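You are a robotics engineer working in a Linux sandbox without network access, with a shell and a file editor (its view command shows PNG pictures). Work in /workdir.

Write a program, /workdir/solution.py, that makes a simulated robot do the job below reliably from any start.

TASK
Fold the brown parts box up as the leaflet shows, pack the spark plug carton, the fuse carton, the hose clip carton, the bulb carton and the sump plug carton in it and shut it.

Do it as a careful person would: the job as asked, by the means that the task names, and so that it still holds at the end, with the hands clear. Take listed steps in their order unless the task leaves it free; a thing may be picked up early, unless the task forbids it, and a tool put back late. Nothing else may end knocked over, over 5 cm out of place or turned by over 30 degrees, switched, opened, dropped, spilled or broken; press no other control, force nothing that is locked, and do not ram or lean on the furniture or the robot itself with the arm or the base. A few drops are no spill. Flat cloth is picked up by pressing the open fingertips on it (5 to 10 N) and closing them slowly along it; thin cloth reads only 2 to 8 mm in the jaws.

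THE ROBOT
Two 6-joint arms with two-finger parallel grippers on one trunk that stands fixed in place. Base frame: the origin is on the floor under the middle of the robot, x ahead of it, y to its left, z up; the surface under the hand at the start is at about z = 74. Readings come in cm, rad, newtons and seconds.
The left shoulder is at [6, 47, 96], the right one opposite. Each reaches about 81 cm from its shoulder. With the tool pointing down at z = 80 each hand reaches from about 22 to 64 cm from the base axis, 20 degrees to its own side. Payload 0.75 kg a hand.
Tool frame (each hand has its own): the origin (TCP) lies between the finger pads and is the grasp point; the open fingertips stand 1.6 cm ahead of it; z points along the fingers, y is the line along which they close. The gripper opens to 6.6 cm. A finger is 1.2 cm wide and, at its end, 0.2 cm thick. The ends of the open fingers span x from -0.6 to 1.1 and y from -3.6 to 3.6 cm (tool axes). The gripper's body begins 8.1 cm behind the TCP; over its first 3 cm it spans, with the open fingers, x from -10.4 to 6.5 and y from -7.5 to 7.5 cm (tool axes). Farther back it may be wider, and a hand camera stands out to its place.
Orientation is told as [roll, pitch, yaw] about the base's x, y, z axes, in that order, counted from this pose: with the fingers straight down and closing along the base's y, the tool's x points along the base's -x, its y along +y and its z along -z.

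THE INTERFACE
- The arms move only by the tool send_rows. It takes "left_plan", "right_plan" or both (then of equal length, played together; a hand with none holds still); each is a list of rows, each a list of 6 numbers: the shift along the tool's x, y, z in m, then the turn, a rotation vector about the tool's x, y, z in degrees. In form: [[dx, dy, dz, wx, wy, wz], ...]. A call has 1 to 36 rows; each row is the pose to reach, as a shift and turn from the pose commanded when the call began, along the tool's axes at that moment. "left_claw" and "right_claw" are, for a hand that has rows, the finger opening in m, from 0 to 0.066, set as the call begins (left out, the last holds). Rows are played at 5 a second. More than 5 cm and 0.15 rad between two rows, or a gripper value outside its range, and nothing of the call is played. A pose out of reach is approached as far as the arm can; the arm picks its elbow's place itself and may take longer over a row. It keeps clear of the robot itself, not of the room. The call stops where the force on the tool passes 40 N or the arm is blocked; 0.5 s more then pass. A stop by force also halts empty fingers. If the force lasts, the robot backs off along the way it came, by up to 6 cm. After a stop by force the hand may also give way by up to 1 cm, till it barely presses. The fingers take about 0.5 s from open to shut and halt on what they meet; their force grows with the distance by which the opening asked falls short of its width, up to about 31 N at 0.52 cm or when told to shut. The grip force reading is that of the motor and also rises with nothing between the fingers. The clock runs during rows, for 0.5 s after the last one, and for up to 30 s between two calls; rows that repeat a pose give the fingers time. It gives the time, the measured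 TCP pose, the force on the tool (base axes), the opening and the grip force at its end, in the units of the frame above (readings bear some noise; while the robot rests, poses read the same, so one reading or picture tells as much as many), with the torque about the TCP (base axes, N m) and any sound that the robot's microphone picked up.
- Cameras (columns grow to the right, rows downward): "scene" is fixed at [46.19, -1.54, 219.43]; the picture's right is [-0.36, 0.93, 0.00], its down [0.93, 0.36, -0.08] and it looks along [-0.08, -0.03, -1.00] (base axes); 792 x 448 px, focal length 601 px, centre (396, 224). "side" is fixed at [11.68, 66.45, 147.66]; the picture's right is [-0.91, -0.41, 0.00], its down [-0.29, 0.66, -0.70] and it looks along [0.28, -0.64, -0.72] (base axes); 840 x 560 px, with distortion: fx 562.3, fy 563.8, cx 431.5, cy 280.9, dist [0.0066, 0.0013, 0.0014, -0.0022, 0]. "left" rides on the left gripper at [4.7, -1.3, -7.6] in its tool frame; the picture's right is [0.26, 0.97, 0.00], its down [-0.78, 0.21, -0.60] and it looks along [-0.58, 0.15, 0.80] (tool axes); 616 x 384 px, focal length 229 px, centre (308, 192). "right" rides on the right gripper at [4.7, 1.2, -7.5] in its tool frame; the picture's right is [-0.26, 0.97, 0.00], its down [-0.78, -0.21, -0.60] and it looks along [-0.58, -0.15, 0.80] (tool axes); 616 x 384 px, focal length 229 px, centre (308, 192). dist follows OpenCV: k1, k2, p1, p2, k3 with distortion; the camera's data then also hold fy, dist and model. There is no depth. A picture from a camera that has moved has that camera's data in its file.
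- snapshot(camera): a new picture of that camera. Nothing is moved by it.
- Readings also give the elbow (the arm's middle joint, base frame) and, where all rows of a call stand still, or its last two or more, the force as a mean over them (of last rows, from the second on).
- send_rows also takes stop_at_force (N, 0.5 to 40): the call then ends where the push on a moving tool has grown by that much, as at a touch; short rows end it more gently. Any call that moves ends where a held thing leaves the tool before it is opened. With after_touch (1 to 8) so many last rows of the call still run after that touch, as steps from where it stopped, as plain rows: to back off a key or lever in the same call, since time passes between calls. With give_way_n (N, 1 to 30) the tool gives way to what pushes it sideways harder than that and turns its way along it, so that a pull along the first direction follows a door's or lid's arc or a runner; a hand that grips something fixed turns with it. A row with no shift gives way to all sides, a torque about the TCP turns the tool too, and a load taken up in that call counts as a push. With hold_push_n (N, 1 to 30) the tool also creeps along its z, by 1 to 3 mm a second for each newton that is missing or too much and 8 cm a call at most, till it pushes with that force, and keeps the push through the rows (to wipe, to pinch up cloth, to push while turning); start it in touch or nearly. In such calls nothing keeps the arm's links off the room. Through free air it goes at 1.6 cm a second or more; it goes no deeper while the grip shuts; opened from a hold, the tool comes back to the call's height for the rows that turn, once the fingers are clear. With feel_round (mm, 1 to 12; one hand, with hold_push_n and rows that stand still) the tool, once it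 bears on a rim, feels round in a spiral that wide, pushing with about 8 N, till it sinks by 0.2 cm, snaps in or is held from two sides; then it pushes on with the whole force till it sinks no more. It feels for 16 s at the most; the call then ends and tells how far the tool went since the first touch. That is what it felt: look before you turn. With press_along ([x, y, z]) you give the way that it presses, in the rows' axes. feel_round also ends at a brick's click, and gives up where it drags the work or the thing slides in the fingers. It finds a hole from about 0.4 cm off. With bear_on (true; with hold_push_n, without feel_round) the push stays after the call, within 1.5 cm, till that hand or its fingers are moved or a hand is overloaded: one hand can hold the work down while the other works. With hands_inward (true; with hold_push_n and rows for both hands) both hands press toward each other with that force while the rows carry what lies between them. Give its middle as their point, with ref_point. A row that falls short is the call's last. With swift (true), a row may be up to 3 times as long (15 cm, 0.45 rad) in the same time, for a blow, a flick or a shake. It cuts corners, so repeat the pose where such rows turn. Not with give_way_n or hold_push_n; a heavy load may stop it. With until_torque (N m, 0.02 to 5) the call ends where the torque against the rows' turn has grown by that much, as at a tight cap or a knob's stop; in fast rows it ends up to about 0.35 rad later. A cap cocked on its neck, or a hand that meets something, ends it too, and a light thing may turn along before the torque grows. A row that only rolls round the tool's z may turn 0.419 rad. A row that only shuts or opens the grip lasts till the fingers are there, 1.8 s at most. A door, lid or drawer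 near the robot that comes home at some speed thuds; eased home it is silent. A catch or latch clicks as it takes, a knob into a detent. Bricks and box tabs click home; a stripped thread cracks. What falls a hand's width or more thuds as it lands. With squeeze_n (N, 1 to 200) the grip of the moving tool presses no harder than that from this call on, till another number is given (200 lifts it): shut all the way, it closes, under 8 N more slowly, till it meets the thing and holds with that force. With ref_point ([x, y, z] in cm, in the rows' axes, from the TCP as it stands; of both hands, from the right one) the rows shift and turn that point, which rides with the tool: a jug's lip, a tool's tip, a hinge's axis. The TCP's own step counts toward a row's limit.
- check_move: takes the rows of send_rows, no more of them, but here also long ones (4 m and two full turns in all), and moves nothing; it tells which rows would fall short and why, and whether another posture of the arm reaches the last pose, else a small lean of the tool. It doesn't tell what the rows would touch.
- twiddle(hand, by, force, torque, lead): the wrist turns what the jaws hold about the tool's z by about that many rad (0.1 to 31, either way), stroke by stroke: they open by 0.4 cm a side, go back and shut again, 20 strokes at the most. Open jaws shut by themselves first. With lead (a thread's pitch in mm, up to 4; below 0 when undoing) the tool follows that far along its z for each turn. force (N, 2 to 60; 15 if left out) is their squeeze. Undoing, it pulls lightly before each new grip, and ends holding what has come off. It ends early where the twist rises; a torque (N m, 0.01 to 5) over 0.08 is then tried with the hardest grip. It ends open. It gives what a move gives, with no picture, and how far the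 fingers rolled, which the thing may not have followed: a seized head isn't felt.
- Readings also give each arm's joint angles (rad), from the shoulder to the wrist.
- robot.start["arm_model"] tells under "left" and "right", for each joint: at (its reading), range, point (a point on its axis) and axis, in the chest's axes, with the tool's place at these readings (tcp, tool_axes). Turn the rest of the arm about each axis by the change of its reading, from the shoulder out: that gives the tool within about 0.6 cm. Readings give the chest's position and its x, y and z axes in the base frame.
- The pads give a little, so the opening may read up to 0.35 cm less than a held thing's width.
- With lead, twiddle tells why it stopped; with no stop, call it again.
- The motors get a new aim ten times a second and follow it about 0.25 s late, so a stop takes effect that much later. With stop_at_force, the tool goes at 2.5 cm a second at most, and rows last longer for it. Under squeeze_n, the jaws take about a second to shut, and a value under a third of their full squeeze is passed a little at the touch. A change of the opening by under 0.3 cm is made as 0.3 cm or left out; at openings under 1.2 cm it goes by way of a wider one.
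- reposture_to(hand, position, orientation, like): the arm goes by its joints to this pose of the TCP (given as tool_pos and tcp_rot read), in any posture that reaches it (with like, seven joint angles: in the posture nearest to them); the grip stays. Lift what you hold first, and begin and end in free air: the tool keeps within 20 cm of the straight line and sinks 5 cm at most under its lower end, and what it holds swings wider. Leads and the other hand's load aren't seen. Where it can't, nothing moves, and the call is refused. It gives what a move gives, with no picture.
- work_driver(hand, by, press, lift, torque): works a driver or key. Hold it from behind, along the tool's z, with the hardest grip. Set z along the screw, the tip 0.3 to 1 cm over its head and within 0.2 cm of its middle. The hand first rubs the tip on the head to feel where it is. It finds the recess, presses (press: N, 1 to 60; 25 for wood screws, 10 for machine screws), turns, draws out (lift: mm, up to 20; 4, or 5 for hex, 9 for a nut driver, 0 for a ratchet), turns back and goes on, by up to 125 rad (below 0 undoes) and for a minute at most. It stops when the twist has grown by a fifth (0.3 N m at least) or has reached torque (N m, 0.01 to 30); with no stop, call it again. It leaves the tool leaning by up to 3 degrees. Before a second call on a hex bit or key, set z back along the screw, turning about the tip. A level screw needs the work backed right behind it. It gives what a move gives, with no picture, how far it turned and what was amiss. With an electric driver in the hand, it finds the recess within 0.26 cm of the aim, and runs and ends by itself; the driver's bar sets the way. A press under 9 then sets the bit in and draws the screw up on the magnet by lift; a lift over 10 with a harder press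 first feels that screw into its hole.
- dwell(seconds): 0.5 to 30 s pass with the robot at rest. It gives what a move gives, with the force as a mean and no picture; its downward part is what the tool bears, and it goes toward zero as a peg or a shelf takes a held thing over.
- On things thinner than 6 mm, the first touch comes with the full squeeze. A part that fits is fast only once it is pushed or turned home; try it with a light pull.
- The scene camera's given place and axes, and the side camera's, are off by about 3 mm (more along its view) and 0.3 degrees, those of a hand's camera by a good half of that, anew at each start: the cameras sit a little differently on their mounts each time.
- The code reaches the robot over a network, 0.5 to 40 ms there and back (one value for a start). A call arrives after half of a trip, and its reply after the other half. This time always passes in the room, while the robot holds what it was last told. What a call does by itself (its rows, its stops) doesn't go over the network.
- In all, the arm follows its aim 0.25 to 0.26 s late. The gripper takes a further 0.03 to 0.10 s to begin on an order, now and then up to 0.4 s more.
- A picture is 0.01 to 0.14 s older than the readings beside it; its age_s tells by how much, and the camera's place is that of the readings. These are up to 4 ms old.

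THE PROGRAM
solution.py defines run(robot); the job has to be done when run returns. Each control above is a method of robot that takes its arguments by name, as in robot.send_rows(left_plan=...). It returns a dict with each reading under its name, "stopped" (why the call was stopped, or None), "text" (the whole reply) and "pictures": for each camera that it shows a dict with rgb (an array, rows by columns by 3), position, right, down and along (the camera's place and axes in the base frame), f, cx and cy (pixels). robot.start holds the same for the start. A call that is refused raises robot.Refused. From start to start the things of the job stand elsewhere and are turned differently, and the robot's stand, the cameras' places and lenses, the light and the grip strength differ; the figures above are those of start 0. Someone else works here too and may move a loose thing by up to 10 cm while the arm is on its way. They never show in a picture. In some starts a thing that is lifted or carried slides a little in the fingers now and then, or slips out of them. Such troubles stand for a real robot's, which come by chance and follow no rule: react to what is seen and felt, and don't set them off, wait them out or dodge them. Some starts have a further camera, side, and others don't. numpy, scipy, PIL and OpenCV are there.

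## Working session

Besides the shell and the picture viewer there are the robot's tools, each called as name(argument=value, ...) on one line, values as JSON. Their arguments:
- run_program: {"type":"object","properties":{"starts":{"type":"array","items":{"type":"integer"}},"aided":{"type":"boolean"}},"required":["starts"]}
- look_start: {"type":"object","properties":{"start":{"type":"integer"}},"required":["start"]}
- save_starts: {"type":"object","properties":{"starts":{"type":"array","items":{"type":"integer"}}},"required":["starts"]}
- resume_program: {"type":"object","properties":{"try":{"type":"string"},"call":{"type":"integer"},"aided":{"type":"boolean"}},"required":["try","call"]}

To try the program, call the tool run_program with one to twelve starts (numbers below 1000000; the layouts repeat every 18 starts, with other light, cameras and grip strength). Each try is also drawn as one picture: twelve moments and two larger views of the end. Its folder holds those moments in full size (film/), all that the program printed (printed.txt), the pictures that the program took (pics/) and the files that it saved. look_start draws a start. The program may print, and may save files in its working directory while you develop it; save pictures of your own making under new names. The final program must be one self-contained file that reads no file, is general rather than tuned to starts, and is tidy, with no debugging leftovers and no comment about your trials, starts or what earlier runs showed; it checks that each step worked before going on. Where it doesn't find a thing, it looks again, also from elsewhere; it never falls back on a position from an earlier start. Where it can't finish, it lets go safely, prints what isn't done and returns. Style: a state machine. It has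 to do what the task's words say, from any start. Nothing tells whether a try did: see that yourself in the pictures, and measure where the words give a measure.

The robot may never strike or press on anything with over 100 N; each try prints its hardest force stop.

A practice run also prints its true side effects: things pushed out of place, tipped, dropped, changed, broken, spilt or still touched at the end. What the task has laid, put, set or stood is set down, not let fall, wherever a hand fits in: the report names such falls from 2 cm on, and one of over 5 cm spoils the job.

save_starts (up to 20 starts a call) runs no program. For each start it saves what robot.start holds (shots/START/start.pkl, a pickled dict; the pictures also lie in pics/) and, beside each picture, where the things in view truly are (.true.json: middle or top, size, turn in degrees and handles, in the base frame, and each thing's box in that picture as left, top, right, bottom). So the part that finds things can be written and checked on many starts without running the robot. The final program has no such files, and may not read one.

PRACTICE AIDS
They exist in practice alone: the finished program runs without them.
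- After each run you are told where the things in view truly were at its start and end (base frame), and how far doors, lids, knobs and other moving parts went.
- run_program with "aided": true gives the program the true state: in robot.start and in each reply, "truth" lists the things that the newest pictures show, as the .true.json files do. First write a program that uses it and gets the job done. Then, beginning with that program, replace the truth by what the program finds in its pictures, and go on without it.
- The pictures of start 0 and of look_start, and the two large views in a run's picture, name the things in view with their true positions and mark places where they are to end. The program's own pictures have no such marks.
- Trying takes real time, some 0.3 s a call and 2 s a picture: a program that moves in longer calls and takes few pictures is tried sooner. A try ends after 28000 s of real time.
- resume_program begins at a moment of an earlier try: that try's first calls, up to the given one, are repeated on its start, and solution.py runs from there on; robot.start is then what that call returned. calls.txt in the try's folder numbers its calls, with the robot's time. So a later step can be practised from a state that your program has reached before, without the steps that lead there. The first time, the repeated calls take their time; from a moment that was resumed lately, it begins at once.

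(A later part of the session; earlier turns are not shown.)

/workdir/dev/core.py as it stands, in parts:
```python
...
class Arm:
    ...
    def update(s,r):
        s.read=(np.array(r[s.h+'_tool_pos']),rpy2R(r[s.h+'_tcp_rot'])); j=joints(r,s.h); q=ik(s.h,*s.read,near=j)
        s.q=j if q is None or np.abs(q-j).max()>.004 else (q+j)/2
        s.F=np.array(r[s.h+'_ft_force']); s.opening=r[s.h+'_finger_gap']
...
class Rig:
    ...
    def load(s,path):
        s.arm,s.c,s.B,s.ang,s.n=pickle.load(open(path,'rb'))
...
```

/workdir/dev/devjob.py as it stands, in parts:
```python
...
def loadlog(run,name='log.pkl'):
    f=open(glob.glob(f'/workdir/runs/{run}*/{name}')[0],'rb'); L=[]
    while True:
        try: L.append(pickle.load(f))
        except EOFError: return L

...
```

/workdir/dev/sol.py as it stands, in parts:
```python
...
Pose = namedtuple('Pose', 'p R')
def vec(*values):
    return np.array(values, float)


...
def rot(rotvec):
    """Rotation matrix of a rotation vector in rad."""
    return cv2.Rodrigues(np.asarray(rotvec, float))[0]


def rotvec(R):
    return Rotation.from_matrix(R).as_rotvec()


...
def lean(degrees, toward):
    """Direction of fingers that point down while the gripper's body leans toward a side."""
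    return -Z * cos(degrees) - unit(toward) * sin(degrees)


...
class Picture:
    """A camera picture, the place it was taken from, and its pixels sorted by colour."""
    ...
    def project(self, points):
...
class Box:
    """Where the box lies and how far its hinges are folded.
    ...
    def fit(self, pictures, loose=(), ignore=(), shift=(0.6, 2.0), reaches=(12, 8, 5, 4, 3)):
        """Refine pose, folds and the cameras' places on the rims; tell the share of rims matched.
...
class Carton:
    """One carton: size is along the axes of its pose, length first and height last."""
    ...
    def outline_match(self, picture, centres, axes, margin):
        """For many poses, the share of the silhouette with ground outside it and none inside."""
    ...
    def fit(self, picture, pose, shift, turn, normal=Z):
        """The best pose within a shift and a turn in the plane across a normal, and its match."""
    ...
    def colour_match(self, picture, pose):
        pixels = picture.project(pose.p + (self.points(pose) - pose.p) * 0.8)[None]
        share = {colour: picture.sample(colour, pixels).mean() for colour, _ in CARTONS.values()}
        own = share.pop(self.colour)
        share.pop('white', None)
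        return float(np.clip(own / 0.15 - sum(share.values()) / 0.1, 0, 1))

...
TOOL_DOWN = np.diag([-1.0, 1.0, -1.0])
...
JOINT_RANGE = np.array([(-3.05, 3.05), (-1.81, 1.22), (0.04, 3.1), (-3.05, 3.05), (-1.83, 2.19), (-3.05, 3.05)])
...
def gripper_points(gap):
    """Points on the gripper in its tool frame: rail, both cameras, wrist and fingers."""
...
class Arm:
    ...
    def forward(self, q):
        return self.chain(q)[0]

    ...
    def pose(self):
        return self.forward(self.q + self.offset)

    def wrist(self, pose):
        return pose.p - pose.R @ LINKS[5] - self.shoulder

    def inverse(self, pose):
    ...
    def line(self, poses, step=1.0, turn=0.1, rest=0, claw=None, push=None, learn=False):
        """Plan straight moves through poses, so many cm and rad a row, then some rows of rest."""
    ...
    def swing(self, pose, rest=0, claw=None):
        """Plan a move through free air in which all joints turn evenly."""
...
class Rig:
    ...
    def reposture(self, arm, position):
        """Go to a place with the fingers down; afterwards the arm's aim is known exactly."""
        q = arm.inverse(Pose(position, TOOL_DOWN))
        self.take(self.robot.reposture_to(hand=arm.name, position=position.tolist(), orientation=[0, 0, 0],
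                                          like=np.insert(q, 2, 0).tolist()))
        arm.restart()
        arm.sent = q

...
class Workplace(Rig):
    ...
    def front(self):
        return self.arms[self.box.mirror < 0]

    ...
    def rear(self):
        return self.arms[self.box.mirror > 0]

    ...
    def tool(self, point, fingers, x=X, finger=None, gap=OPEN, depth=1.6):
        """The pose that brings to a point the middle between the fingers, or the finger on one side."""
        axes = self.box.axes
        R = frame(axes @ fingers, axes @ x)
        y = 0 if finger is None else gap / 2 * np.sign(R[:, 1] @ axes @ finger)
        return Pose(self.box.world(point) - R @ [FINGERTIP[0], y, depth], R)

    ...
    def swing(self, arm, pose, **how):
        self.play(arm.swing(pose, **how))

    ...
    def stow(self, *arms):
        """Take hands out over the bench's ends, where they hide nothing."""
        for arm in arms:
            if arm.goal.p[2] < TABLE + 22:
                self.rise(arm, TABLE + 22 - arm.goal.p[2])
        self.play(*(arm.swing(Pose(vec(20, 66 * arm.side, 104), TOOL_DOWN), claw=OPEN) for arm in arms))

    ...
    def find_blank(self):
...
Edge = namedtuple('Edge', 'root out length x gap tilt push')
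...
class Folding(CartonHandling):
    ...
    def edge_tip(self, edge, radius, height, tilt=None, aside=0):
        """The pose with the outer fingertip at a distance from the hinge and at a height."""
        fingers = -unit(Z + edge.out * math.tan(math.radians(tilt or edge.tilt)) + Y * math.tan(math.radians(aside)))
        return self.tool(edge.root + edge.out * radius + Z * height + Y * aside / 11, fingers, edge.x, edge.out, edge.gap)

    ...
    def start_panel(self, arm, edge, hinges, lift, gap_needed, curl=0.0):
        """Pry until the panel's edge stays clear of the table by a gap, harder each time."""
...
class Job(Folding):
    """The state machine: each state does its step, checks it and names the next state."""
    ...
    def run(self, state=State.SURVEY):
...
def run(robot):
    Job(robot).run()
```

```bash
cd /workdir/dev; cat > t_aim.py <<'E'
import sys
from devjob import *
def state(run,n):
    f=open(glob.glob(f'/workdir/runs/{run}/states.pkl')[0],'rb'); st=None
    while True:
        try: k,tag,d=pickle.load(f)
        except EOFError: break
        if k<=n: st=(k,tag,d)
    return st
class R:
    class Refused(Exception): pass
    start=pickle.load(open('/workdir/shots/0/start.pkl','rb'))
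class J(Job):
    def send(s,arms,rows,options):
        for k,a in enumerate(arms):
            Q=np.array([r[k] for r in rows]); a.sent=Q[-1]; a.q=a.wanted
            m=(np.ptp(JOINT_RANGE,1)/2-abs(Q-JOINT_RANGE.mean(1))).min(0)
            P=a.forward(Q[-1]); G=P.p+gripper_points(a.gap)@P.R.T
            print(traceback.extract_stack()[-4].name,a.name,len(rows),'q',Q[-1],'margin',m.min().round(2),m.argmin(),'p',P.p,'plat %.1f'%np.hypot((G[:,0]-18).clip(0),(G[:,2]-83.3).clip(0)).min(),'wrist',a.wrist(P)+a.shoulder)
        return len(rows)
    def dwell(s,t): pass
    def look(s,*a,**k): raise SystemExit
    def settle(s,*a): pass
if __name__=='__main__':
    k,tag,d=state('067_start8',399); print(k,tag)
    g=J(R()); g.__dict__.update(d); print(np.degrees(g.rear.offset),np.degrees(g.front.offset))
    g.start_panel(g.rear,Edge(vec(9.69, 19.8, 0), X, 4.51, -Y, 6.4, 7, 10),['near wing'],42,.35)
E
python t_aim.py; grep -h "^59[0-9] \|^60[01] " ../runs/067_start16/trace.txt | cut -c1-170; echo; awk '$1>=415 && $1<=438 && $4=="l"' ../runs/065_start5/trace.txt | cut -c1-170
```

```text
399 start_panel
[ 0.99  1.38 -1.77 -3.04 -0.13  0.03] [ 1.41  0.41 -0.36 -3.89 -0.79 -1.8 ]
reach right 6 q [ 0.94  0.21  2.06 -0.09  0.79  2.58] margin 0.47 5 p [ 28.71 -18.01  85.12] plat 8.5 wrist [ 26.68 -18.71 104.97]
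reach right 5 q [ 0.94  0.4   2.09 -0.13  0.58  2.63] margin 0.42 5 p [ 28.71 -18.28  77.56] plat 2.6 wrist [ 26.8  -18.55  97.43]
pry right 5 q [ 0.93  0.44  2.08 -0.14  0.55  2.63] margin 0.42 5 p [ 29.48 -18.09  76.27] plat 3.2 wrist [ 27.44 -18.48  96.13]
pry right 4 q [ 0.89  0.45  2.06 -0.14  0.55  2.61] margin 0.43 5 p [ 30.8  -18.41  76.32] plat 4.4 wrist [ 28.65 -18.82  96.17]
pry right 3 q [ 0.85  0.45  2.05 -0.16  0.54  2.61] margin 0.44 5 p [ 32.78 -19.17  76.68] plat 6.2 wrist [ 30.15 -19.71  96.46]
pry left 3 q [0.99 1.25 0.76 0.56 0.78 0.67] margin -0.03 1 p [ 35.37 -11.78  70.35] plat 11.2 wrist [37.41 -1.16 87.14]
pry right 7 q [ 0.84  0.4   2.04 -0.15  0.57  2.6 ] margin 0.44 5 p [ 33.25 -18.81  78.56] plat 6.8 wrist [ 30.24 -19.75  98.28]
pry left 7 q [0.99 1.25 0.76 0.56 0.78 0.67] margin -0.03 1 p [ 35.27 -11.82  70.35] plat 11.2 wrist [37.34 -1.21 87.13]
pry right 6 q [ 0.85  0.38  2.04 -0.14  0.59  2.59] margin 0.45 5 p [ 33.13 -18.78  79.3 ] plat 6.9 wrist [ 30.24 -19.66  99.04]
pry left 6 q [0.98 1.25 0.76 0.56 0.78 0.67] margin -0.03 1 p [ 35.88 -11.56  70.38] plat 11.7 wrist [37.8  -0.92 87.16]
pry right 7 q [ 0.84  0.36  2.02 -0.12  0.64  2.55] margin 0.47 5 p [ 33.4  -18.7   80.42] plat 7.6 wrist [ 30.69 -19.51 100.19]
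pry left 7 q [0.97 1.25 0.76 0.56 0.78 0.67] margin -0.03 1 p [ 36.79 -11.15  70.43] plat 12.5 wrist [38.48 -0.47 87.21]
pry right 2 q [ 0.9   0.36  2.05 -0.1   0.65  2.57] margin 0.48 5 p [ 30.59 -17.86  79.9 ] plat 5.2 wrist [ 28.49 -18.53  99.75]
pry left 2 q [0.91 1.24 0.76 0.55 0.77 0.67] margin -0.03 1 p [40.73 -9.19 70.64] plat 16.0 wrist [41.44  1.63 87.41]
pry right 2 q [ 0.94  0.34  2.09 -0.12  0.63  2.62] margin 0.43 5 p [ 28.77 -17.99  79.83] plat 3.8 wrist [ 26.65 -18.61  99.67]
590 854 lid_panels/crease_lid_panel r rows 11 goal [-0.25 25.34  5.13] off [-0.32 -0.25  0.06] F [-2.56  3.02 -3.8 ] push [ 0. -3.  0.] gap 6.42
591 855 lid_panels/crease_lid_panel r rows 3 goal [-0.25 24.31  5.57] off [-0.06 -0.72  0.29] F [ 0.16  5.4  -1.6 ] push [-0.   -3.93  0.76] gap 6.45
592 857 lid_panels/crease_lid_panel r rows 6 goal [-0.25 22.17  5.7 ] off [-0.08 -0.5   0.15] F [-2.43  1.62 -0.7 ] push [ 0.   -3.32 -2.24] gap 6.42
594 868 lid_panels/crease_lid_panel r rows 4 goal [-0.25 25.14  5.25] off [-0.41 -0.13  0.34] F [-2.56 -1.28 -1.5 ] push [0. 0. 0.] gap 6.4
595 869 lid_panels/crease_lid_panel r rows 3 goal [-0.25 25.14 11.25] off [-0.23 -0.03  0.18] F [ 0.18 -0.51 -1.1 ] push [0. 0. 0.] gap 6.4
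599 871 lid_panels l rows 3 goal [-0.26 15.52  1.66] off [-1.33 -0.92  0.16] F [ 2.08 -2.5   1.1 ] push [0. 0. 0.] gap 0.0
600 872 lid_panels l rows 4 goal [-0.18 15.41 10.66] off [-1.24 -1.11  1.1 ] F [-1.76  2.89 -1.7 ] push [0. 0. 0.] gap 0.0
601 874 set_aside/transfer l rows 5 goal [ 0.94 13.75 22.  ] off [-1.09 -1.2   0.89] F [-0.92 -0.36 -2.4 ] push [0. 0. 0.] gap 0.0

415 713 lid_panels/start_panel l rows 3 goal [-0.35 15.52  1.66] off [ 0.17 -0.61 -0.16] F [-1.32 -7.26 23.8 ] push [ -0.    5.4 -27. ] gap 0.0
416 715 lid_panels/start_panel l rows 7 goal [-0.35 15.52  1.66] off [ 0.26 -0.64 -0.27] F [-1.44 -4.66 24.4 ] push [  0.     5.51 -27.  ] gap 0.0
417 717 lid_panels/start_panel l rows 6 goal [-0.35 15.52  1.66] off [ 0.13 -0.66 -0.12] F [-1.24 -4.76 24.  ] push [ -0.     4.94 -27.  ] gap 0.0
418 719 lid_panels/start_panel l rows 7 goal [-0.35 15.52  1.66] off [ 0.24 -0.58 -0.14] F [-1.87 -2.34 23.7 ] push [  0.     4.06 -27.  ] gap 0.0
419 720 lid_panels/start_panel l rows 2 goal [-0.35 15.52  1.66] off [ 0.11 -0.65 -0.12] F [-1.61  3.05 24.  ] push [  0.   0. -27.] gap 0.0
435 744 lid_panels l rows 3 goal [-0.36 15.56  1.66] off [ 0.06 -0.44  0.17] F [ 1.27 -0.94 -0.1 ] push [0. 0. 0.] gap 0.0
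436 746 lid_panels l rows 4 goal [ 0.06 14.97 10.66] off [-0.02 -0.55  1.41] F [-2.49  3.48 -0.7 ] push [0. 0. 0.] gap 0.0
437 748 back_wall/drag_box l rows 6 goal [ 0.01 -3.09 12.02] off [-0.41 -0.98  0.91] F [-1.06  1.43 -0.6 ] push [0. 0. 0.] gap 0.0
```

```bash
cd /workdir/dev; cat > aims.py <<'E'
"""dry run that records the joint aims of every call"""
from dry2 import *
class Aims(Dry):
    play=Job.play
    def __init__(s,n): super().__init__(n); s.rec=[]
    def play(s,*plans,**o):
        for p in plans:
            if p.claw is not None: p.arm.gap=max(p.claw,s.cw)
        Job.play(s,*plans,**o)
        for p in plans: p.arm.q=p.arm.wanted; p.arm.force=-p.arm.push
    def send(s,arms,rows,options):
        where='/'.join(f'{f.name}' for f in traceback.extract_stack()[:-1] if 'sol.py' in f.filename and f.name not in('run','go','play'))
        for r in rows:
            for a,q in zip(arms,r): a.sent=q
            s.rec.append((where,[a.sent.copy() for a in s.arms],[a.gap for a in s.arms],r is rows[-1]))
        return len(rows)
def measures(g,Q,gaps):
    m=[(np.ptp(JOINT_RANGE,1)/2-abs(q-JOINT_RANGE.mean(1))) for q in Q]
    P=[a.forward(q) for a,q in zip(g.arms,Q)]
    G=[p.p+gripper_points(gap)@p.R.T for p,gap in zip(P,gaps)]
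    return min(x.min() for x in m),int(np.argmin(np.min(m,0))),cdist(*G).min() if np.linalg.norm(P[0].p-P[1].p)<40 else 99
if __name__=='__main__':
    out=[]
    for n in map(int,sys.argv[1:]):
        g=Aims(n); g.run(); S={}
        for where,Q,gaps,last in g.rec:
            m,j,d=measures(g,Q,gaps)
            if m<0.05 or d<6:
                a=S.setdefault(where,[9,0,99]); 
                if m<a[0]: a[:2]=m,j
                a[2]=min(a[2],d)
                if last: out.append((n,where,Q,gaps,m,j,d))
        for k,v in S.items(): print(n,k[-70:],'joint %.3f %d apart %.1f'%tuple(v))
    pickle.dump(out,open('aims.pkl','wb')); print(len(out))
E
python aims.py 0 2>&1 | grep -v "^ "
```

```text
The box is folded, packed and shut.
0 sides/overbend/crease_side joint 0.294 1 apart 2.7
0 sides/overbend/crease_side/rise joint 0.294 1 apart 3.6
0 sides/let_go/relax joint 0.334 1 apart 4.5
0 sides/let_go/rise joint 0.429 1 apart 3.8
0 front_ears/hold_down/stand_by/swing joint 0.549 1 apart 5.7
0 front_wall/raise_front joint 0.294 1 apart 2.4
0 front_wall/roll_front joint 0.294 1 apart 5.6
0 front_wall/clamp_front joint 0.294 1 apart 3.2
0 front_wall/latch_front/relax joint 0.314 1 apart 3.9
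0 front_wall/latch_front joint 0.052 1 apart 0.4
0 front_wall/latch_front/draw_back joint 0.052 1 apart 0.9
0 front_wall/latch_front/press_wall_top joint 0.052 1 apart 1.2
0 lid_panels/hold_down joint 0.036 1 apart 12.1
0 lid_panels/stand_by/swing joint 0.024 1 apart 7.5
0 lid_panels/start_panel/pry/reach/swing joint 0.024 1 apart 6.2
0 lid_panels/start_panel/pry/reach joint 0.024 1 apart 4.3
0 lid_panels/start_panel/pry joint 0.024 1 apart 2.5
0 lid_panels/start_panel/pry/press joint 0.021 1 apart 1.1
0 lid_panels/overbend/crease_lid_panel joint 0.024 1 apart 1.9
0 lid_panels/overbend/crease_lid_panel/rise joint 0.024 1 apart 4.2
0 lid_panels/let_go/relax joint 0.047 1 apart 3.5
0 lid_panels/let_go/rise joint 0.171 1 apart 1.9
0 back_wall/bring_box_to/drag_box/swing joint 0.306 1 apart 2.7
0 back_wall/bring_box_to/drag_box joint 0.309 1 apart 4.3
0 shut/close_lid joint 0.406 1 apart 2.4
0 shut/close_lid/relax joint 0.411 1 apart 2.4
0 shut/close_lid/draw_back joint 0.473 1 apart 3.9
108
```

```bash
cd /workdir/dev; cat > ../solution.py <<'E'
import sys; sys.path.insert(0,'/workdir/dev')
from devjob import *
@practice
def run(g):
    r=g.robot.r; L,R=g.arms
    for a in g.arms: g.reposture(a,vec(30,35*a.side,104))
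    def rows(a,Q):
        p,M=a.forward(a.sent); return [[*(M.T@(P.p-p)/100).tolist(),*np.degrees(rotvec(M.T@P.R)).tolist()] for P in Q]
    def path(a,q,n=8): return [a.forward(a.sent+(q-a.sent)*k/n) for k in range(1,n+1)]
    print('CLOSE',r.check_move(left_plan=rows(L,[Pose(vec(35,y,100),TOOL_DOWN) for y in np.arange(16,0,-1)]),right_plan=rows(R,[Pose(vec(35,-y,100),TOOL_DOWN) for y in np.arange(16,0,-1)]))['text'][:900])
    for ql,qr in (([0.99,1.25,0.76,0.56,0.78,0.67],[0.84,0.4,2.04,-0.15,0.57,2.6]),([0.99,1.21,0.76,0.56,0.78,0.67],[0.84,0.4,2.04,-0.15,0.57,2.6]),([0.98,1.21,0.76,0.56,0.78,0.67],[0.84,0.36,2.02,-0.12,0.64,2.55])):
        print('S8',r.check_move(left_plan=rows(L,path(L,vec(*ql))),right_plan=rows(R,path(R,vec(*qr))))['text'][:700])
    for n,where,Q,gaps,m,j,d in pickle.load(open('/workdir/dev/aims.pkl','rb')):
        if d<2.5:
            print(where[-40:],'%.1f'%d,r.check_move(left_plan=rows(L,path(L,Q[0])),right_plan=rows(R,path(R,Q[1])))['text'][:260].replace('\n',' '))
    g.stow(R)
    q=vec(0.9,1.15,0.45,0,1.0,0); g.swing(L,L.forward(q),rest=3); print('at',L.q,L.sent)
    for q1 in (1.2,1.23,1.28):
        a=L.sent.copy(); b=a.copy(); b[1]=q1
        x=r.send_rows(left_plan=rows(L,path(L,b,4)+[L.forward(b)]*2)); print(q1,x['stopped'],x['text'][:330].replace('\n',' '),x['left_joint angles'],list(x))
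        L.sent=b; x=r.send_rows(left_plan=rows(L,path(L,a,4)+[L.forward(a)]*2)); L.sent=a; print(' back',x['left_joint angles'])
E
```

```text
(no output)
```

run_program(starts=[0], aided=true)

```text
start 0: the program ran to its end; ended at 21 s after 35 calls; force stops 0; side effects: none; picture: runs/068_start0/film.png
truly, at the start (base frame, cm): brown parts box middle [35.1, 8.7, 74.1], turned -168.0 degrees; spark plug carton middle [30.4, 39.1, 75.1], turned -17.0 degrees; brown parts box inside top [35.2, 8.5, 74.3], turned -168.0 degrees; fuse carton middle [55.8, 24.0, 75.0], turned 50.0 degrees; hose clip carton middle [42.0, 37.2, 75.2], turned 148.0 degrees; bulb carton middle [53.6, -29.9, 75.1], turned -71.0 degrees; sump plug carton middle [38.5, -46.0, 75.1], turned -159.0 degrees; brown parts box wall top middle [32.4, 21.5, 74.1], turned to -0.0 degrees (shut 90.0, open 0.0); brown parts box front wall middle [33.0, 18.5, 74.1], turned to -0.0 degrees (shut 90.0, open 0.0); brown parts box inner wall middle [31.8, 24.3, 74.1], turned to -0.0 degrees (shut 90.0, open 0.0); brown parts box left front ear middle [45.6, 21.1, 74.1], turned to -0.0 degrees (shut 90.0, open 0.0); brown parts box right back ear middle [24.7, -3.8, 74.1], turned to 0.0 degrees (shut 90.0, open 0.0); brown parts box right lid wing middle [27.8, -13.3, 74.1], turned to 0.0 degrees (shut 90.0, open 0.0); brown parts box left side middle [47.7, 11.3, 74.1], turned to 0.0 degrees (shut 90.0, open 0.0); brown parts box back wall middle [37.2, -1.2, 74.1], turned to -0.0 degrees (shut 90.0, open 0.0); brown parts box lid middle [39.2, -10.5, 74.1], turned to -0.0 degrees (shut 90.0, open 0.0)
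truly, at the end (base frame, cm): brown parts box middle [35.1, 8.7, 74.1], turned -168.0 degrees; spark plug carton middle [30.4, 39.1, 75.1], turned -17.0 degrees; brown parts box inside top [35.2, 8.5, 74.3], turned -168.0 degrees; fuse carton middle [55.8, 24.0, 75.0], turned 50.0 degrees; hose clip carton middle [42.0, 37.2, 75.2], turned 148.0 degrees; bulb carton middle [53.6, -29.9, 75.1], turned -71.0 degrees; sump plug carton middle [38.5, -46.0, 75.1], turned -159.0 degrees; brown parts box left lid wing middle [50.7, -8.4, 74.1], turned to 0.0 degrees (shut 90.0, open 0.0); brown parts box left back ear middle [49.7, 1.6, 74.1], turned to 0.0 degrees (shut 90.0, open 0.0); brown parts box lid middle [39.2, -10.5, 74.1], turned to -0.0 degrees (shut 90.0, open 0.0); brown parts box back wall middle [37.2, -1.2, 74.1], turned to -0.0 degrees (shut 90.0, open 0.0); brown parts box lid flap middle [41.1, -19.4, 74.1], turned to 0.0 degrees (shut 90.0, open 0.0); brown parts box left side middle [47.7, 11.3, 74.1], turned to 0.0 degrees (shut 90.0, open 0.0); brown parts box right lid wing middle [27.8, -13.3, 74.1], turned to 0.0 degrees (shut 90.0, open 0.0); brown parts box right back ear middle [24.7, -3.8, 74.1], turned to 0.0 degrees (shut 90.0, open 0.0); leaflet middle [72.6, 11.2, 87.3], turned -93.0 degrees
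truly, parts that move: brown parts box wall top turns from 90 (shut) to 0 (open) degrees: -0 at the start, -0 to -0 on the way, -0 at the end; brown parts box front wall turns from 90 (shut) to 0 (open) degrees: -0 at the start, -0 to -0 on the way, -0 at the end; brown parts box inner wall turns from 90 (shut) to 0 (open) degrees: -0 at the start, -0 to -0 on the way, -0 at the end; brown parts box left front ear turns from 90 (shut) to 0 (open) degrees: -0 at the start, -0 to -0 on the way, -0 at the end; brown parts box right back ear turns from 90 (shut) to 0 (open) degrees: 0 at the start, 0 to 0 on the way, 0 at the end; brown parts box right lid wing turns from 90 (shut) to 0 (open) degrees: 0 at the start, 0 to 0 on the way, 0 at the end; brown parts box left side turns from 90 (shut) to 0 (open) degrees: 0 at the start, 0 to 0 on the way, 0 at the end; brown parts box back wall turns from 90 (shut) to 0 (open) degrees: -0 at the start, -0 to -0 on the way, -0 at the end
```

```bash
cat /workdir/runs/068_start0/out.txt | cut -c1-700
```

```text
CLOSE left hand would fall short: row 13, 14, 15 (row 13: the arm would meet the other arm; short by 0.6 cm and 0.0 rad; another posture of the arm reaches the last pose)
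right hand would fall short: row 14, 15 (row 14: the arm would meet the other arm; short by 1.0 cm and 0.0 rad; another posture of the arm reaches the last pose)
S8 left hand would fall short: row 8 (row 8: joint 2 at its end (1 is at the shoulder); short by 0.7 cm and 0.0 rad; no clear posture reaches the last pose from here; it does with the tool turned by [-0.262, 0.0, 0.035] rad about the base axes)
S8 every row is in reach
S8 every row is in reach
front_wall/raise_front 2.4 every row is in reach
front_wall/latch_front 2.2 every row is in reach
front_wall/latch_front 0.5 every row is in reach
front_wall/latch_front 0.6 every row is in reach
front_wall/latch_front 0.4 every row is in reach
front_wall/latch_front 0.4 every row is in reach
front_wall/latch_front 1.3 every row is in reach
front_wall/latch_front/press_wall_top 1.8 every row is in reach
front_wall/latch_front/press_wall_top 2.4 every row is in reach
lid_panels/start_panel/pry/press 1.1 every row is in reach
lid_panels/start_panel/pry/press 1.5 every row is in reach
lid_panels/start_panel/pry/press 1.7 every row is in reach
lid_panels/start_panel/pry/press 2.4 every row is in reach
lid_panels/start_panel/pry/press 1.7 every row is in reach
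lid_panels/start_panel/pry/press 2.1 every row is in reach
lid_panels/start_panel/pry/press 2.3 every row is in reach
lid_panels/start_panel/pry/press 2.3 every row is in reach
lid_panels/start_panel/pry/press 2.4 every row is in reach
lid_panels/overbend/crease_lid_panel 1.9 every row is in reach
lid_panels/let_go/rise 2.4 every row is in reach
shut/close_lid 2.4 every row is in reach
at [ 0.9   1.16  0.43 -0.    1.01  0.01] [ 0.9   1.14  0.43 -0.    1.   -0.  ]
1.2 None clock: 12.9 left_tool_pos: [48.88, -7.41, 80.55] left_tcp_rot: [0.003, -0.478, -0.906] left_ft_force: [-2.8, 2.9, 1.4] left_mean force: [-2.26, 2.83, 0.68] left_moment: [0.0, -0.03, -0.04] left_finger_gap: 6.59 left_grip_force: 0.0 left_joint angles: [0.904, 1.215, 0.0, 0.443, -0.003, 1.007, -0.002] left_elbow: [24.67, 23.31, 10 [0.904, 1.215, 0.0, 0.443, -0.003, 1.007, -0.002] ['stopped', 'text', 'clock', 'left_tool_pos', 'left_tcp_rot', 'left_ft_force', 'left_mean force', 'left_moment', 'left_finger_gap', 'left_grip_force', 'left_joint angles', 'left_elbow', 'right_tool_pos', 'right_tcp_rot', 'right_ft_force', 'right_mean force', 'right_moment', 'right_finger_gap', 'right_grip_for
 back [0.904, 1.196, 0.0, 0.412, -0.003, 1.016, -0.002]
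1.23 None clock: 16.4 left_tool_pos: [48.67, -7.07, 78.68] left_tcp_rot: [0.007, -0.463, -0.907] left_ft_force: [0.6, -1.0, 1.1] left_mean force: [0.4, -0.16, 0.64] left_moment: [0.02, 0.06, -0.01] left_finger_gap: 6.59 left_grip_force: 0.1 left_joint angles: [0.904, 1.229, 0.0, 0.473, -0.007, 0.979, 0.0] left_elbow: [24.7, 23.19, 100.5]  [0.904, 1.229, 0.0, 0.473, -0.007, 0.979, 0.0] ['stopped', 'text', 'clock', 'left_tool_pos', 'left_tcp_rot', 'left_ft_force', 'left_mean force', 'left_moment', 'left_finger_gap', 'left_grip_force', 'left_joint angles', 'left_elbow', 'right_tool_pos', 'right_tcp_rot', 'right_ft_force', 'right_mean force', 'right_moment', 'right_finger_gap', 'right_grip_force
 back [0.904, 1.197, 0.0, 0.384, -0.002, 1.035, -0.002]
1.28 None clock: 19.3 left_tool_pos: [48.65, -7.15, 78.82] left_tcp_rot: [0.002, -0.464, -0.906] left_ft_force: [0.0, 0.0, 0.0] left_moment: [0.06, 0.0, -0.03] left_finger_gap: 6.59 left_grip_force: 0.0 left_joint angles: [0.904, 1.229, 0.0, 0.469, -0.002, 0.981, -0.002] left_elbow: [24.69, 23.19, 100.51] left hand out of reach, approache [0.904, 1.229, 0.0, 0.469, -0.002, 0.981, -0.002] ['stopped', 'text', 'clock', 'left_tool_pos', 'left_tcp_rot', 'left_ft_force', 'left_moment', 'left_finger_gap', 'left_grip_force', 'left_joint angles', 'left_elbow', 'left hand out of reach, approached as far as the arm can', 'right_tool_pos', 'right_tcp_rot', 'right_ft_force', 'right_moment', 'right_finger
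 back [0.904, 1.117, 0.0, 0.485, -0.002, 0.981, 0.0]
end @4 t=11 real 30 cpu 1
```

```bash
cd /workdir/dev; cat > t_hold.py <<'E'
from aims import *
import sol
g=Aims(0); g.find_blank(); g.box=Box(vec(40.3,4,74),math.pi)
A=g.front
for by in (3,4,5,6):
  for hy in (14,16):
    o=[]
    for tilt in (22,30,38,45,52):
        g.box.centre=vec(40.3,by,74)
        P=g.tool((0,hy,0.4),lean(tilt,-Y)); q=A.inverse(P)
        o.append('   --   ' if q is None else '%.2f/%.2f'%(q[1],q[2]))
    print(by,hy,o)
# rear: far wing
R=g.rear
for bx in (39.4,40.3,41.2):
  for by in (3,4,5,6,7):
    o=[]
    for yaw in (177,180,183):
        g.box=Box(vec(bx,by,74),math.radians(yaw))
        e=Edge(vec(-9.69,19.8,0),-X,4.51,-Y,6.4,7,10)
        qs=[R.inverse(P) for P in (g.edge_tip(e,5.4,1.2),g.edge_tip(e,5.2,-0.25),g.edge_tip(e,5.5,3.0))]
        o.append('--' if any(q is None for q in qs) else '%.2f/%.2f'%(max(q[1] for q in qs),min(q[2] for q in qs)))
    print(bx,by,o)
E
python t_hold.py
```

```text
3 14 ['   --   ', '1.17/0.71', '1.10/0.92', '1.07/1.04', '1.07/1.12']
3 16 ['   --   ', '1.31/0.42', '1.18/0.75', '1.14/0.90', '1.13/1.00']
4 14 ['1.25/0.49', '1.12/0.81', '1.07/0.99', '1.05/1.10', '1.05/1.17']
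4 16 ['   --   ', '1.23/0.59', '1.14/0.84', '1.11/0.97', '1.10/1.06']
5 14 ['1.18/0.64', '1.08/0.89', '1.04/1.05', '1.02/1.15', '1.02/1.22']
5 16 ['   --   ', '1.17/0.71', '1.10/0.92', '1.07/1.04', '1.07/1.12']
6 14 ['1.13/0.75', '1.05/0.96', '1.01/1.11', '1.00/1.20', '1.00/1.27']
6 16 ['1.25/0.49', '1.12/0.81', '1.07/0.99', '1.05/1.10', '1.05/1.17']
39.4 3 ['0.96/1.03', '1.01/0.92', '1.07/0.79']
39.4 4 ['0.98/0.99', '1.04/0.87', '1.10/0.72']
39.4 5 ['1.00/0.94', '1.06/0.81', '1.14/0.65']
39.4 6 ['1.03/0.89', '1.09/0.74', '1.18/0.55']
39.4 7 ['1.05/0.83', '1.13/0.67', '1.23/0.42']
40.3 3 ['0.99/0.97', '1.05/0.84', '1.12/0.69']
40.3 4 ['1.01/0.92', '1.07/0.79', '1.15/0.61']
40.3 5 ['1.04/0.87', '1.10/0.72', '1.19/0.52']
40.3 6 ['1.06/0.81', '1.14/0.64', '1.25/0.37']
40.3 7 ['1.09/0.74', '1.18/0.55', '--']
41.2 3 ['1.02/0.90', '1.09/0.76', '1.17/0.57']
41.2 4 ['1.05/0.84', '1.12/0.69', '1.21/0.47']
41.2 5 ['1.07/0.79', '1.15/0.61', '1.30/0.25']
41.2 6 ['1.10/0.72', '1.19/0.52', '--']
41.2 7 ['1.14/0.64', '1.25/0.36', '--']
```

```bash
cd /workdir/dev; sed -n 375,460p ../src/b_vision.py; python lay.py 17 7 3 16; cat w.py
```

```text
def cuboid_edges():
    """Points along a cube's edges, with the normals of the two faces that meet there."""
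    samples = [(a * np.roll(Y, k) + b * np.roll(Z, k) + along * np.roll(X, k), a * np.roll(Y, k), b * np.roll(Z, k))
               for k in range(3) for a in (-1, 1) for b in (-1, 1) for along in np.linspace(-0.8, 0.8, 7)]
    return [np.array(column) for column in zip(*samples)]


EDGE_POINT, EDGE_FACE_A, EDGE_FACE_B = cuboid_edges()


class Carton:
    """One carton: size is along the axes of its pose, length first and height last."""

    def __init__(self, name):
        self.name, self.colour, self.size = name, CARTONS[name][0], vec(*CARTONS[name][1])
        self.pose = None

    def points(self, pose=None):
        pose = pose or self.pose
        return pose.p + grid(*zip(-self.size / 2, self.size / 2), step=0.4) @ pose.R.T

    def outline_match(self, picture, centres, axes, margin):
        """For many poses, the share of the silhouette with ground outside it and none inside."""
        eye = np.einsum('nji,nj->ni', axes, picture.pose.p - centres)[:, None]
        point = EDGE_POINT * self.size / 2
        on_outline = dot(eye - point, EDGE_FACE_A) * dot(eye - point, EDGE_FACE_B) < 0
        across = unit(np.cross(np.cross(EDGE_FACE_A, EDGE_FACE_B), eye - point))
        across *= margin * np.sign(dot(across, EDGE_FACE_A + EDGE_FACE_B))[..., None]
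        ground = picture.mask['table'] + picture.mask['card']
        outside, inside = (picture.sample(ground, picture.project(centres[:, None] + each @ axes.transpose(0, 2, 1)))
                           for each in (point + across, point - across))
        return dot(outside - inside, on_outline) / on_outline.sum(1)

    def fit(self, picture, pose, shift, turn, normal=Z):
        """The best pose within a shift and a turn in the plane across a normal, and its match."""
        plane = frame(normal, pose.R[:, 0])
        pixel = np.linalg.norm(pose.p - picture.pose.p) / picture.data['f']
        while True:
            steps = grid((-1, 1), (-1, 1), (-1, 1), step=0.3) * [shift, shift, math.radians(turn)]
            centres = pose.p + steps[:, :2] @ plane[:, :2].T
            axes = Rotation.from_rotvec(steps[:, 2:] * normal).as_matrix() @ pose.R
            margin = max(0.12, 1.3 * pixel, 0.35 * shift)
            match = sum(self.outline_match(picture, centres, axes, margin * k) for k in (0.7, 1.4)) / 2
            near_best = np.flatnonzero(match > match.max() - 0.01)
            best = near_best[np.argmin(np.linalg.norm(steps[near_best] - steps[near_best].mean(0), axis=1))]
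            pose = Pose(centres[best], axes[best])
            if shift < 0.25:
                return pose, match[best] * self.colour_match(picture, pose)
            shift, turn = shift * 0.4, turn * 0.4

    def colour_match(self, picture, pose):
        pixels = picture.project(pose.p + (self.points(pose) - pose.p) * 0.8)[None]
        share = {colour: picture.sample(colour, pixels).mean() for colour, _ in CARTONS.values()}
        own = share.pop(self.colour)
        share.pop('white', None)
        return float(np.clip(own / 0.15 - sum(share.values()) / 0.1, 0, 1))

    def search(self, picture, where):
        """Find the carton, lying on any of its long faces, in a part of the map."""
        colour = cv2.blur(picture.from_above(self.colour, 2), (5, 5))
        ground = cv2.blur(picture.from_above('table', 2) + picture.from_above('card', 2), (25, 25))
        promise = colour * ground * where
        flat, found = vec(*CARTONS[self.name][1]), [(0.0, self.size, None)]
        for _ in range(4):
            spot = MAP_POINTS.reshape(-1, 3)[promise.argmax()]
            if promise.max() < 0.08 or max(match for match, _, _ in found) > 0.75:
                break
            promise *= np.linalg.norm(MAP_POINTS - spot, axis=2) > 5
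            for self.size, doubt in ((flat, 0), (flat[[0, 2, 1]], 0.12)):
                for yaw in (0, 60, 120):
                    guess = Pose(spot + Z * self.size[2] / 2, rot(Z * math.radians(yaw)))
                    pose, match = self.fit(picture, guess, 2.2, 35)
                    found.append((match - doubt, self.size, pose))
        match, size, pose = max(found, key=lambda each: each[0])
        self.size, self.pose = (size, pose) if match > 0.45 else (found[0][1], self.pose)
        return match > 0.45


# w.py run cam n,n,n [x0,y0,x1,y1] [width]
from devjob import *
name='watch.pkl' if glob.glob(f'/workdir/runs/{sys.argv[1]}*/watch.pkl') and not os.environ.get('LOG') else 'log.pkl'
L=[l for l in loadlog(sys.argv[1],name) if l['cam'] in sys.argv[2].split(',')]
ns=[int(x) for x in sys.argv[3].split(',')]; L=[min(L,key=lambda l:abs(l['n']-n)) for n in ns]
W=int(sys.argv[5]) if len(sys.argv)>5 else 640; ims=[]
for l in L:
    im=l['pic']['rgb'][:,:,::-1]
    if len(sys.argv)>4 and sys.argv[4]!='-': x0,y0,x1,y1=map(int,sys.argv[4].split(',')); im=im[y0:y1,x0:x1]
    H=ims[0].shape[0] if ims else W*im.shape[0]//im.shape[1]
    im=cv2.resize(im,(W,H),interpolation=cv2.INTER_CUBIC); im=(255*(im/255.)**.7).astype(np.uint8)
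    cv2.putText(im,f"{l['n']} {l['tag'][-20:]}",(4,16),0,.55,(0,255,255),2); ims.append(im)
k=min(len(ims),1920//W)
while len(ims)%k: ims.append(ims[0]*0)
cv2.imwrite('/workdir/dev/v.png',np.vstack([np.hstack(ims[i:i+k]) for i in range(0,len(ims),k)]))
```

View /workdir/dev/v.png

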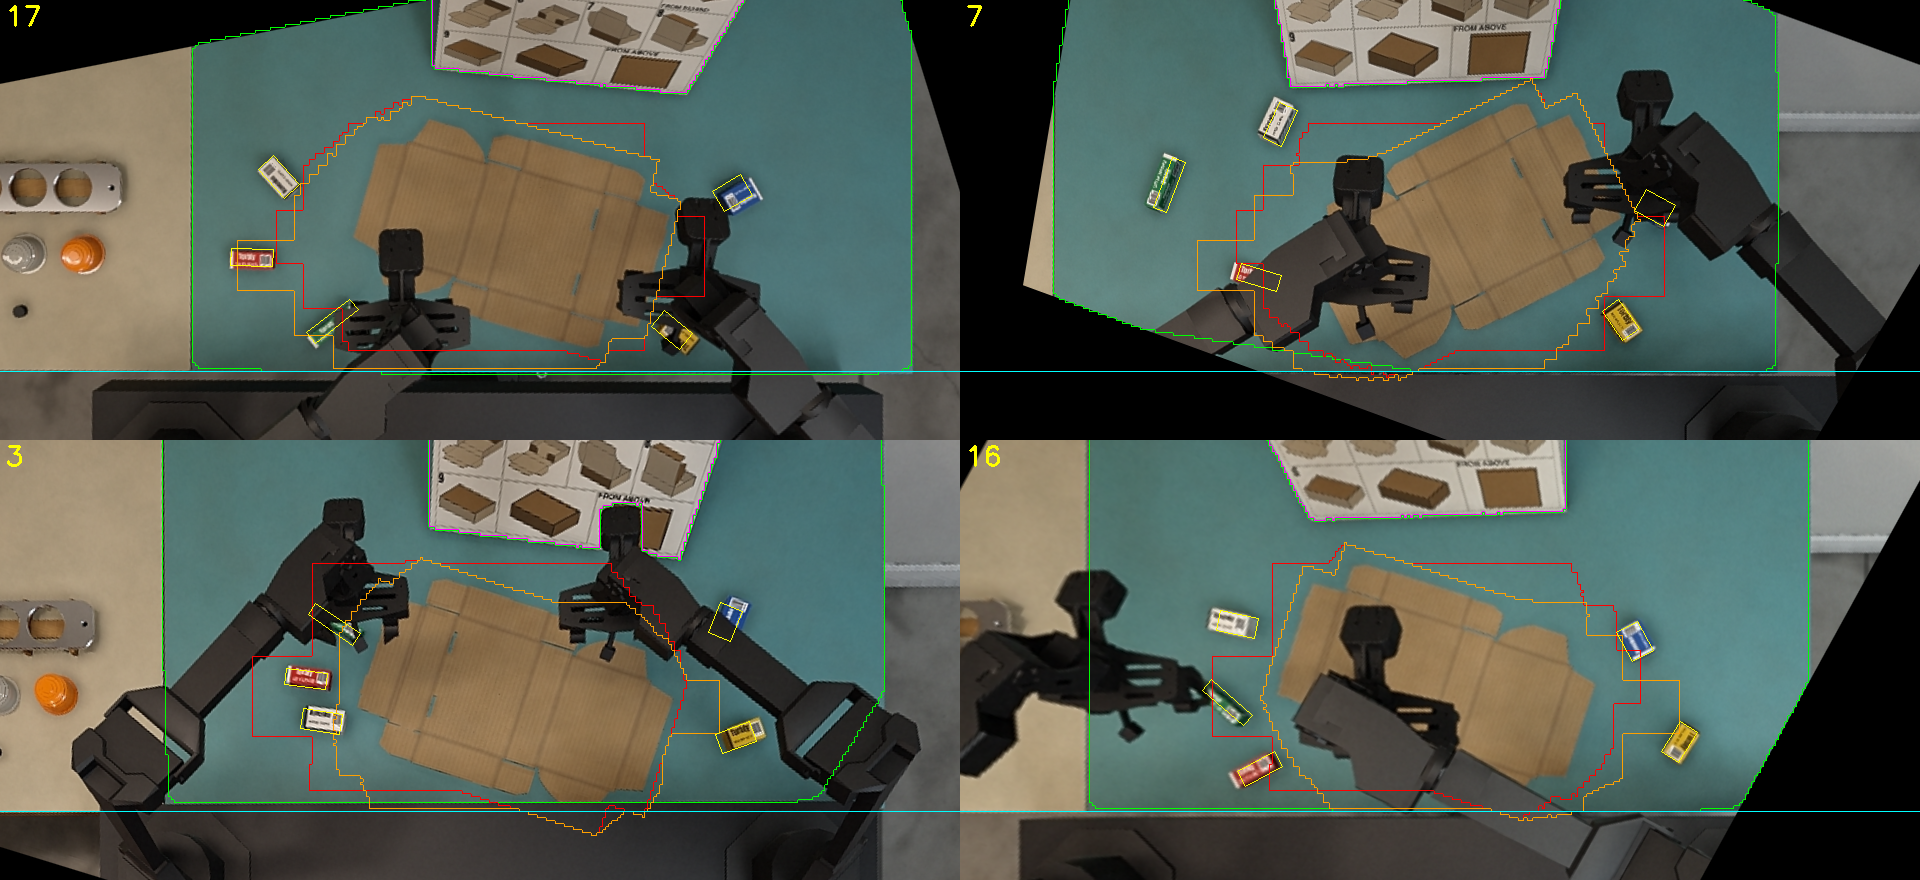

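```bash
cd /workdir/dev; cat > t_cart.py <<'E'
from devjob import *
def show(l,name,poses,k=4,r=75):
    p=Picture(l['pic'],Pose(*l['pose'])); t=l['T'][name+' carton']; c=Carton(name)
    true=Pose(vec(*t['centre']),rot(Z*math.radians(t['yaw']))); u,v=p.project(true.p[None])[0].astype(int)
    u=int(np.clip(u,r,p.light.shape[1]-r)); v=int(np.clip(v,r,p.light.shape[0]-r))
    im=(255*(l['pic']['rgb'][v-r:v+r,u-r:u+r,::-1]/255.)**.6).astype(np.uint8); im=cv2.resize(im,None,fx=k,fy=k,interpolation=cv2.INTER_CUBIC)
    g=(p.mask['table']+p.mask['card'])[v-r:v+r,u-r:u+r]; m=np.dstack([g*120,g*120+p.mask[c.colour][v-r:v+r,u-r:u+r]*255,(1-p.mask['clear'][v-r:v+r,u-r:u+r])*150]).clip(0,255).astype(np.uint8); m=cv2.resize(m,None,fx=k,fy=k,interpolation=0)
    for P,size,col in [(true,c.size,(0,255,255))]+poses:
        C=np.array([(a,b,d) for a in(-1,1) for b in(-1,1) for d in(-1,1)]); q=((p.project(P.p+C*size/2@P.R.T)-[u-r,v-r]+.5)*k).astype(int)
        for i in range(8):
            for j in range(i):
                if abs(C[i]-C[j]).sum()==2:
                    for x in (im,m): cv2.line(x,tuple(map(int,q[i])),tuple(map(int,q[j])),col,1)
    return np.vstack([im,m]),p,true
if __name__=='__main__':
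    ims=[]
    for run,n,name in (('067_start3',559,'bulb'),('067_start16',55,'fuse'),('067_start16',83,'fuse')):
        l=[l for l in loadlog(run) if l['cam']!='scene' and l['n']<=n][-1]
        c=[c for c in l['cartons'] if c.name==name][0]; p=Picture(l['pic'],Pose(*l['pose'])); f,m=c.fit(p,c.pose,1.5,20)
        im,p,true=show(l,name,[(f,c.size,(255,0,255))]); print(run,l['n'],c.size,'prior',c.pose.p-true.p,'fit',f.p-true.p,m,'colour',c.colour_match(p,true),'outline at truth',c.outline_match(p,true.p[None],true.R[None],.2))
        ims.append(im)
    cv2.imwrite('v.png',np.hstack(ims))
E
python t_cart.py
```

```text
067_start3 559 [6.  3.4 2.2] prior [ 0.3  -0.61  0.  ] fit [ 0.66 -0.61  0.  ] 0.5399228050595237 colour 1.0 outline at truth [-0.01]
067_start16 55 [7.  2.8 2. ] prior [0.04 0.63 0.  ] fit [-0.05  0.54  0.  ] 0.4996512276785714 colour 1.0 outline at truth [0.53]
067_start16 83 [7.  2.8 2. ] prior [-0.13 -0.18  0.  ] fit [-0.39  0.18  0.  ] 0.4593331473214286 colour 1.0 outline at truth [0.19]
```

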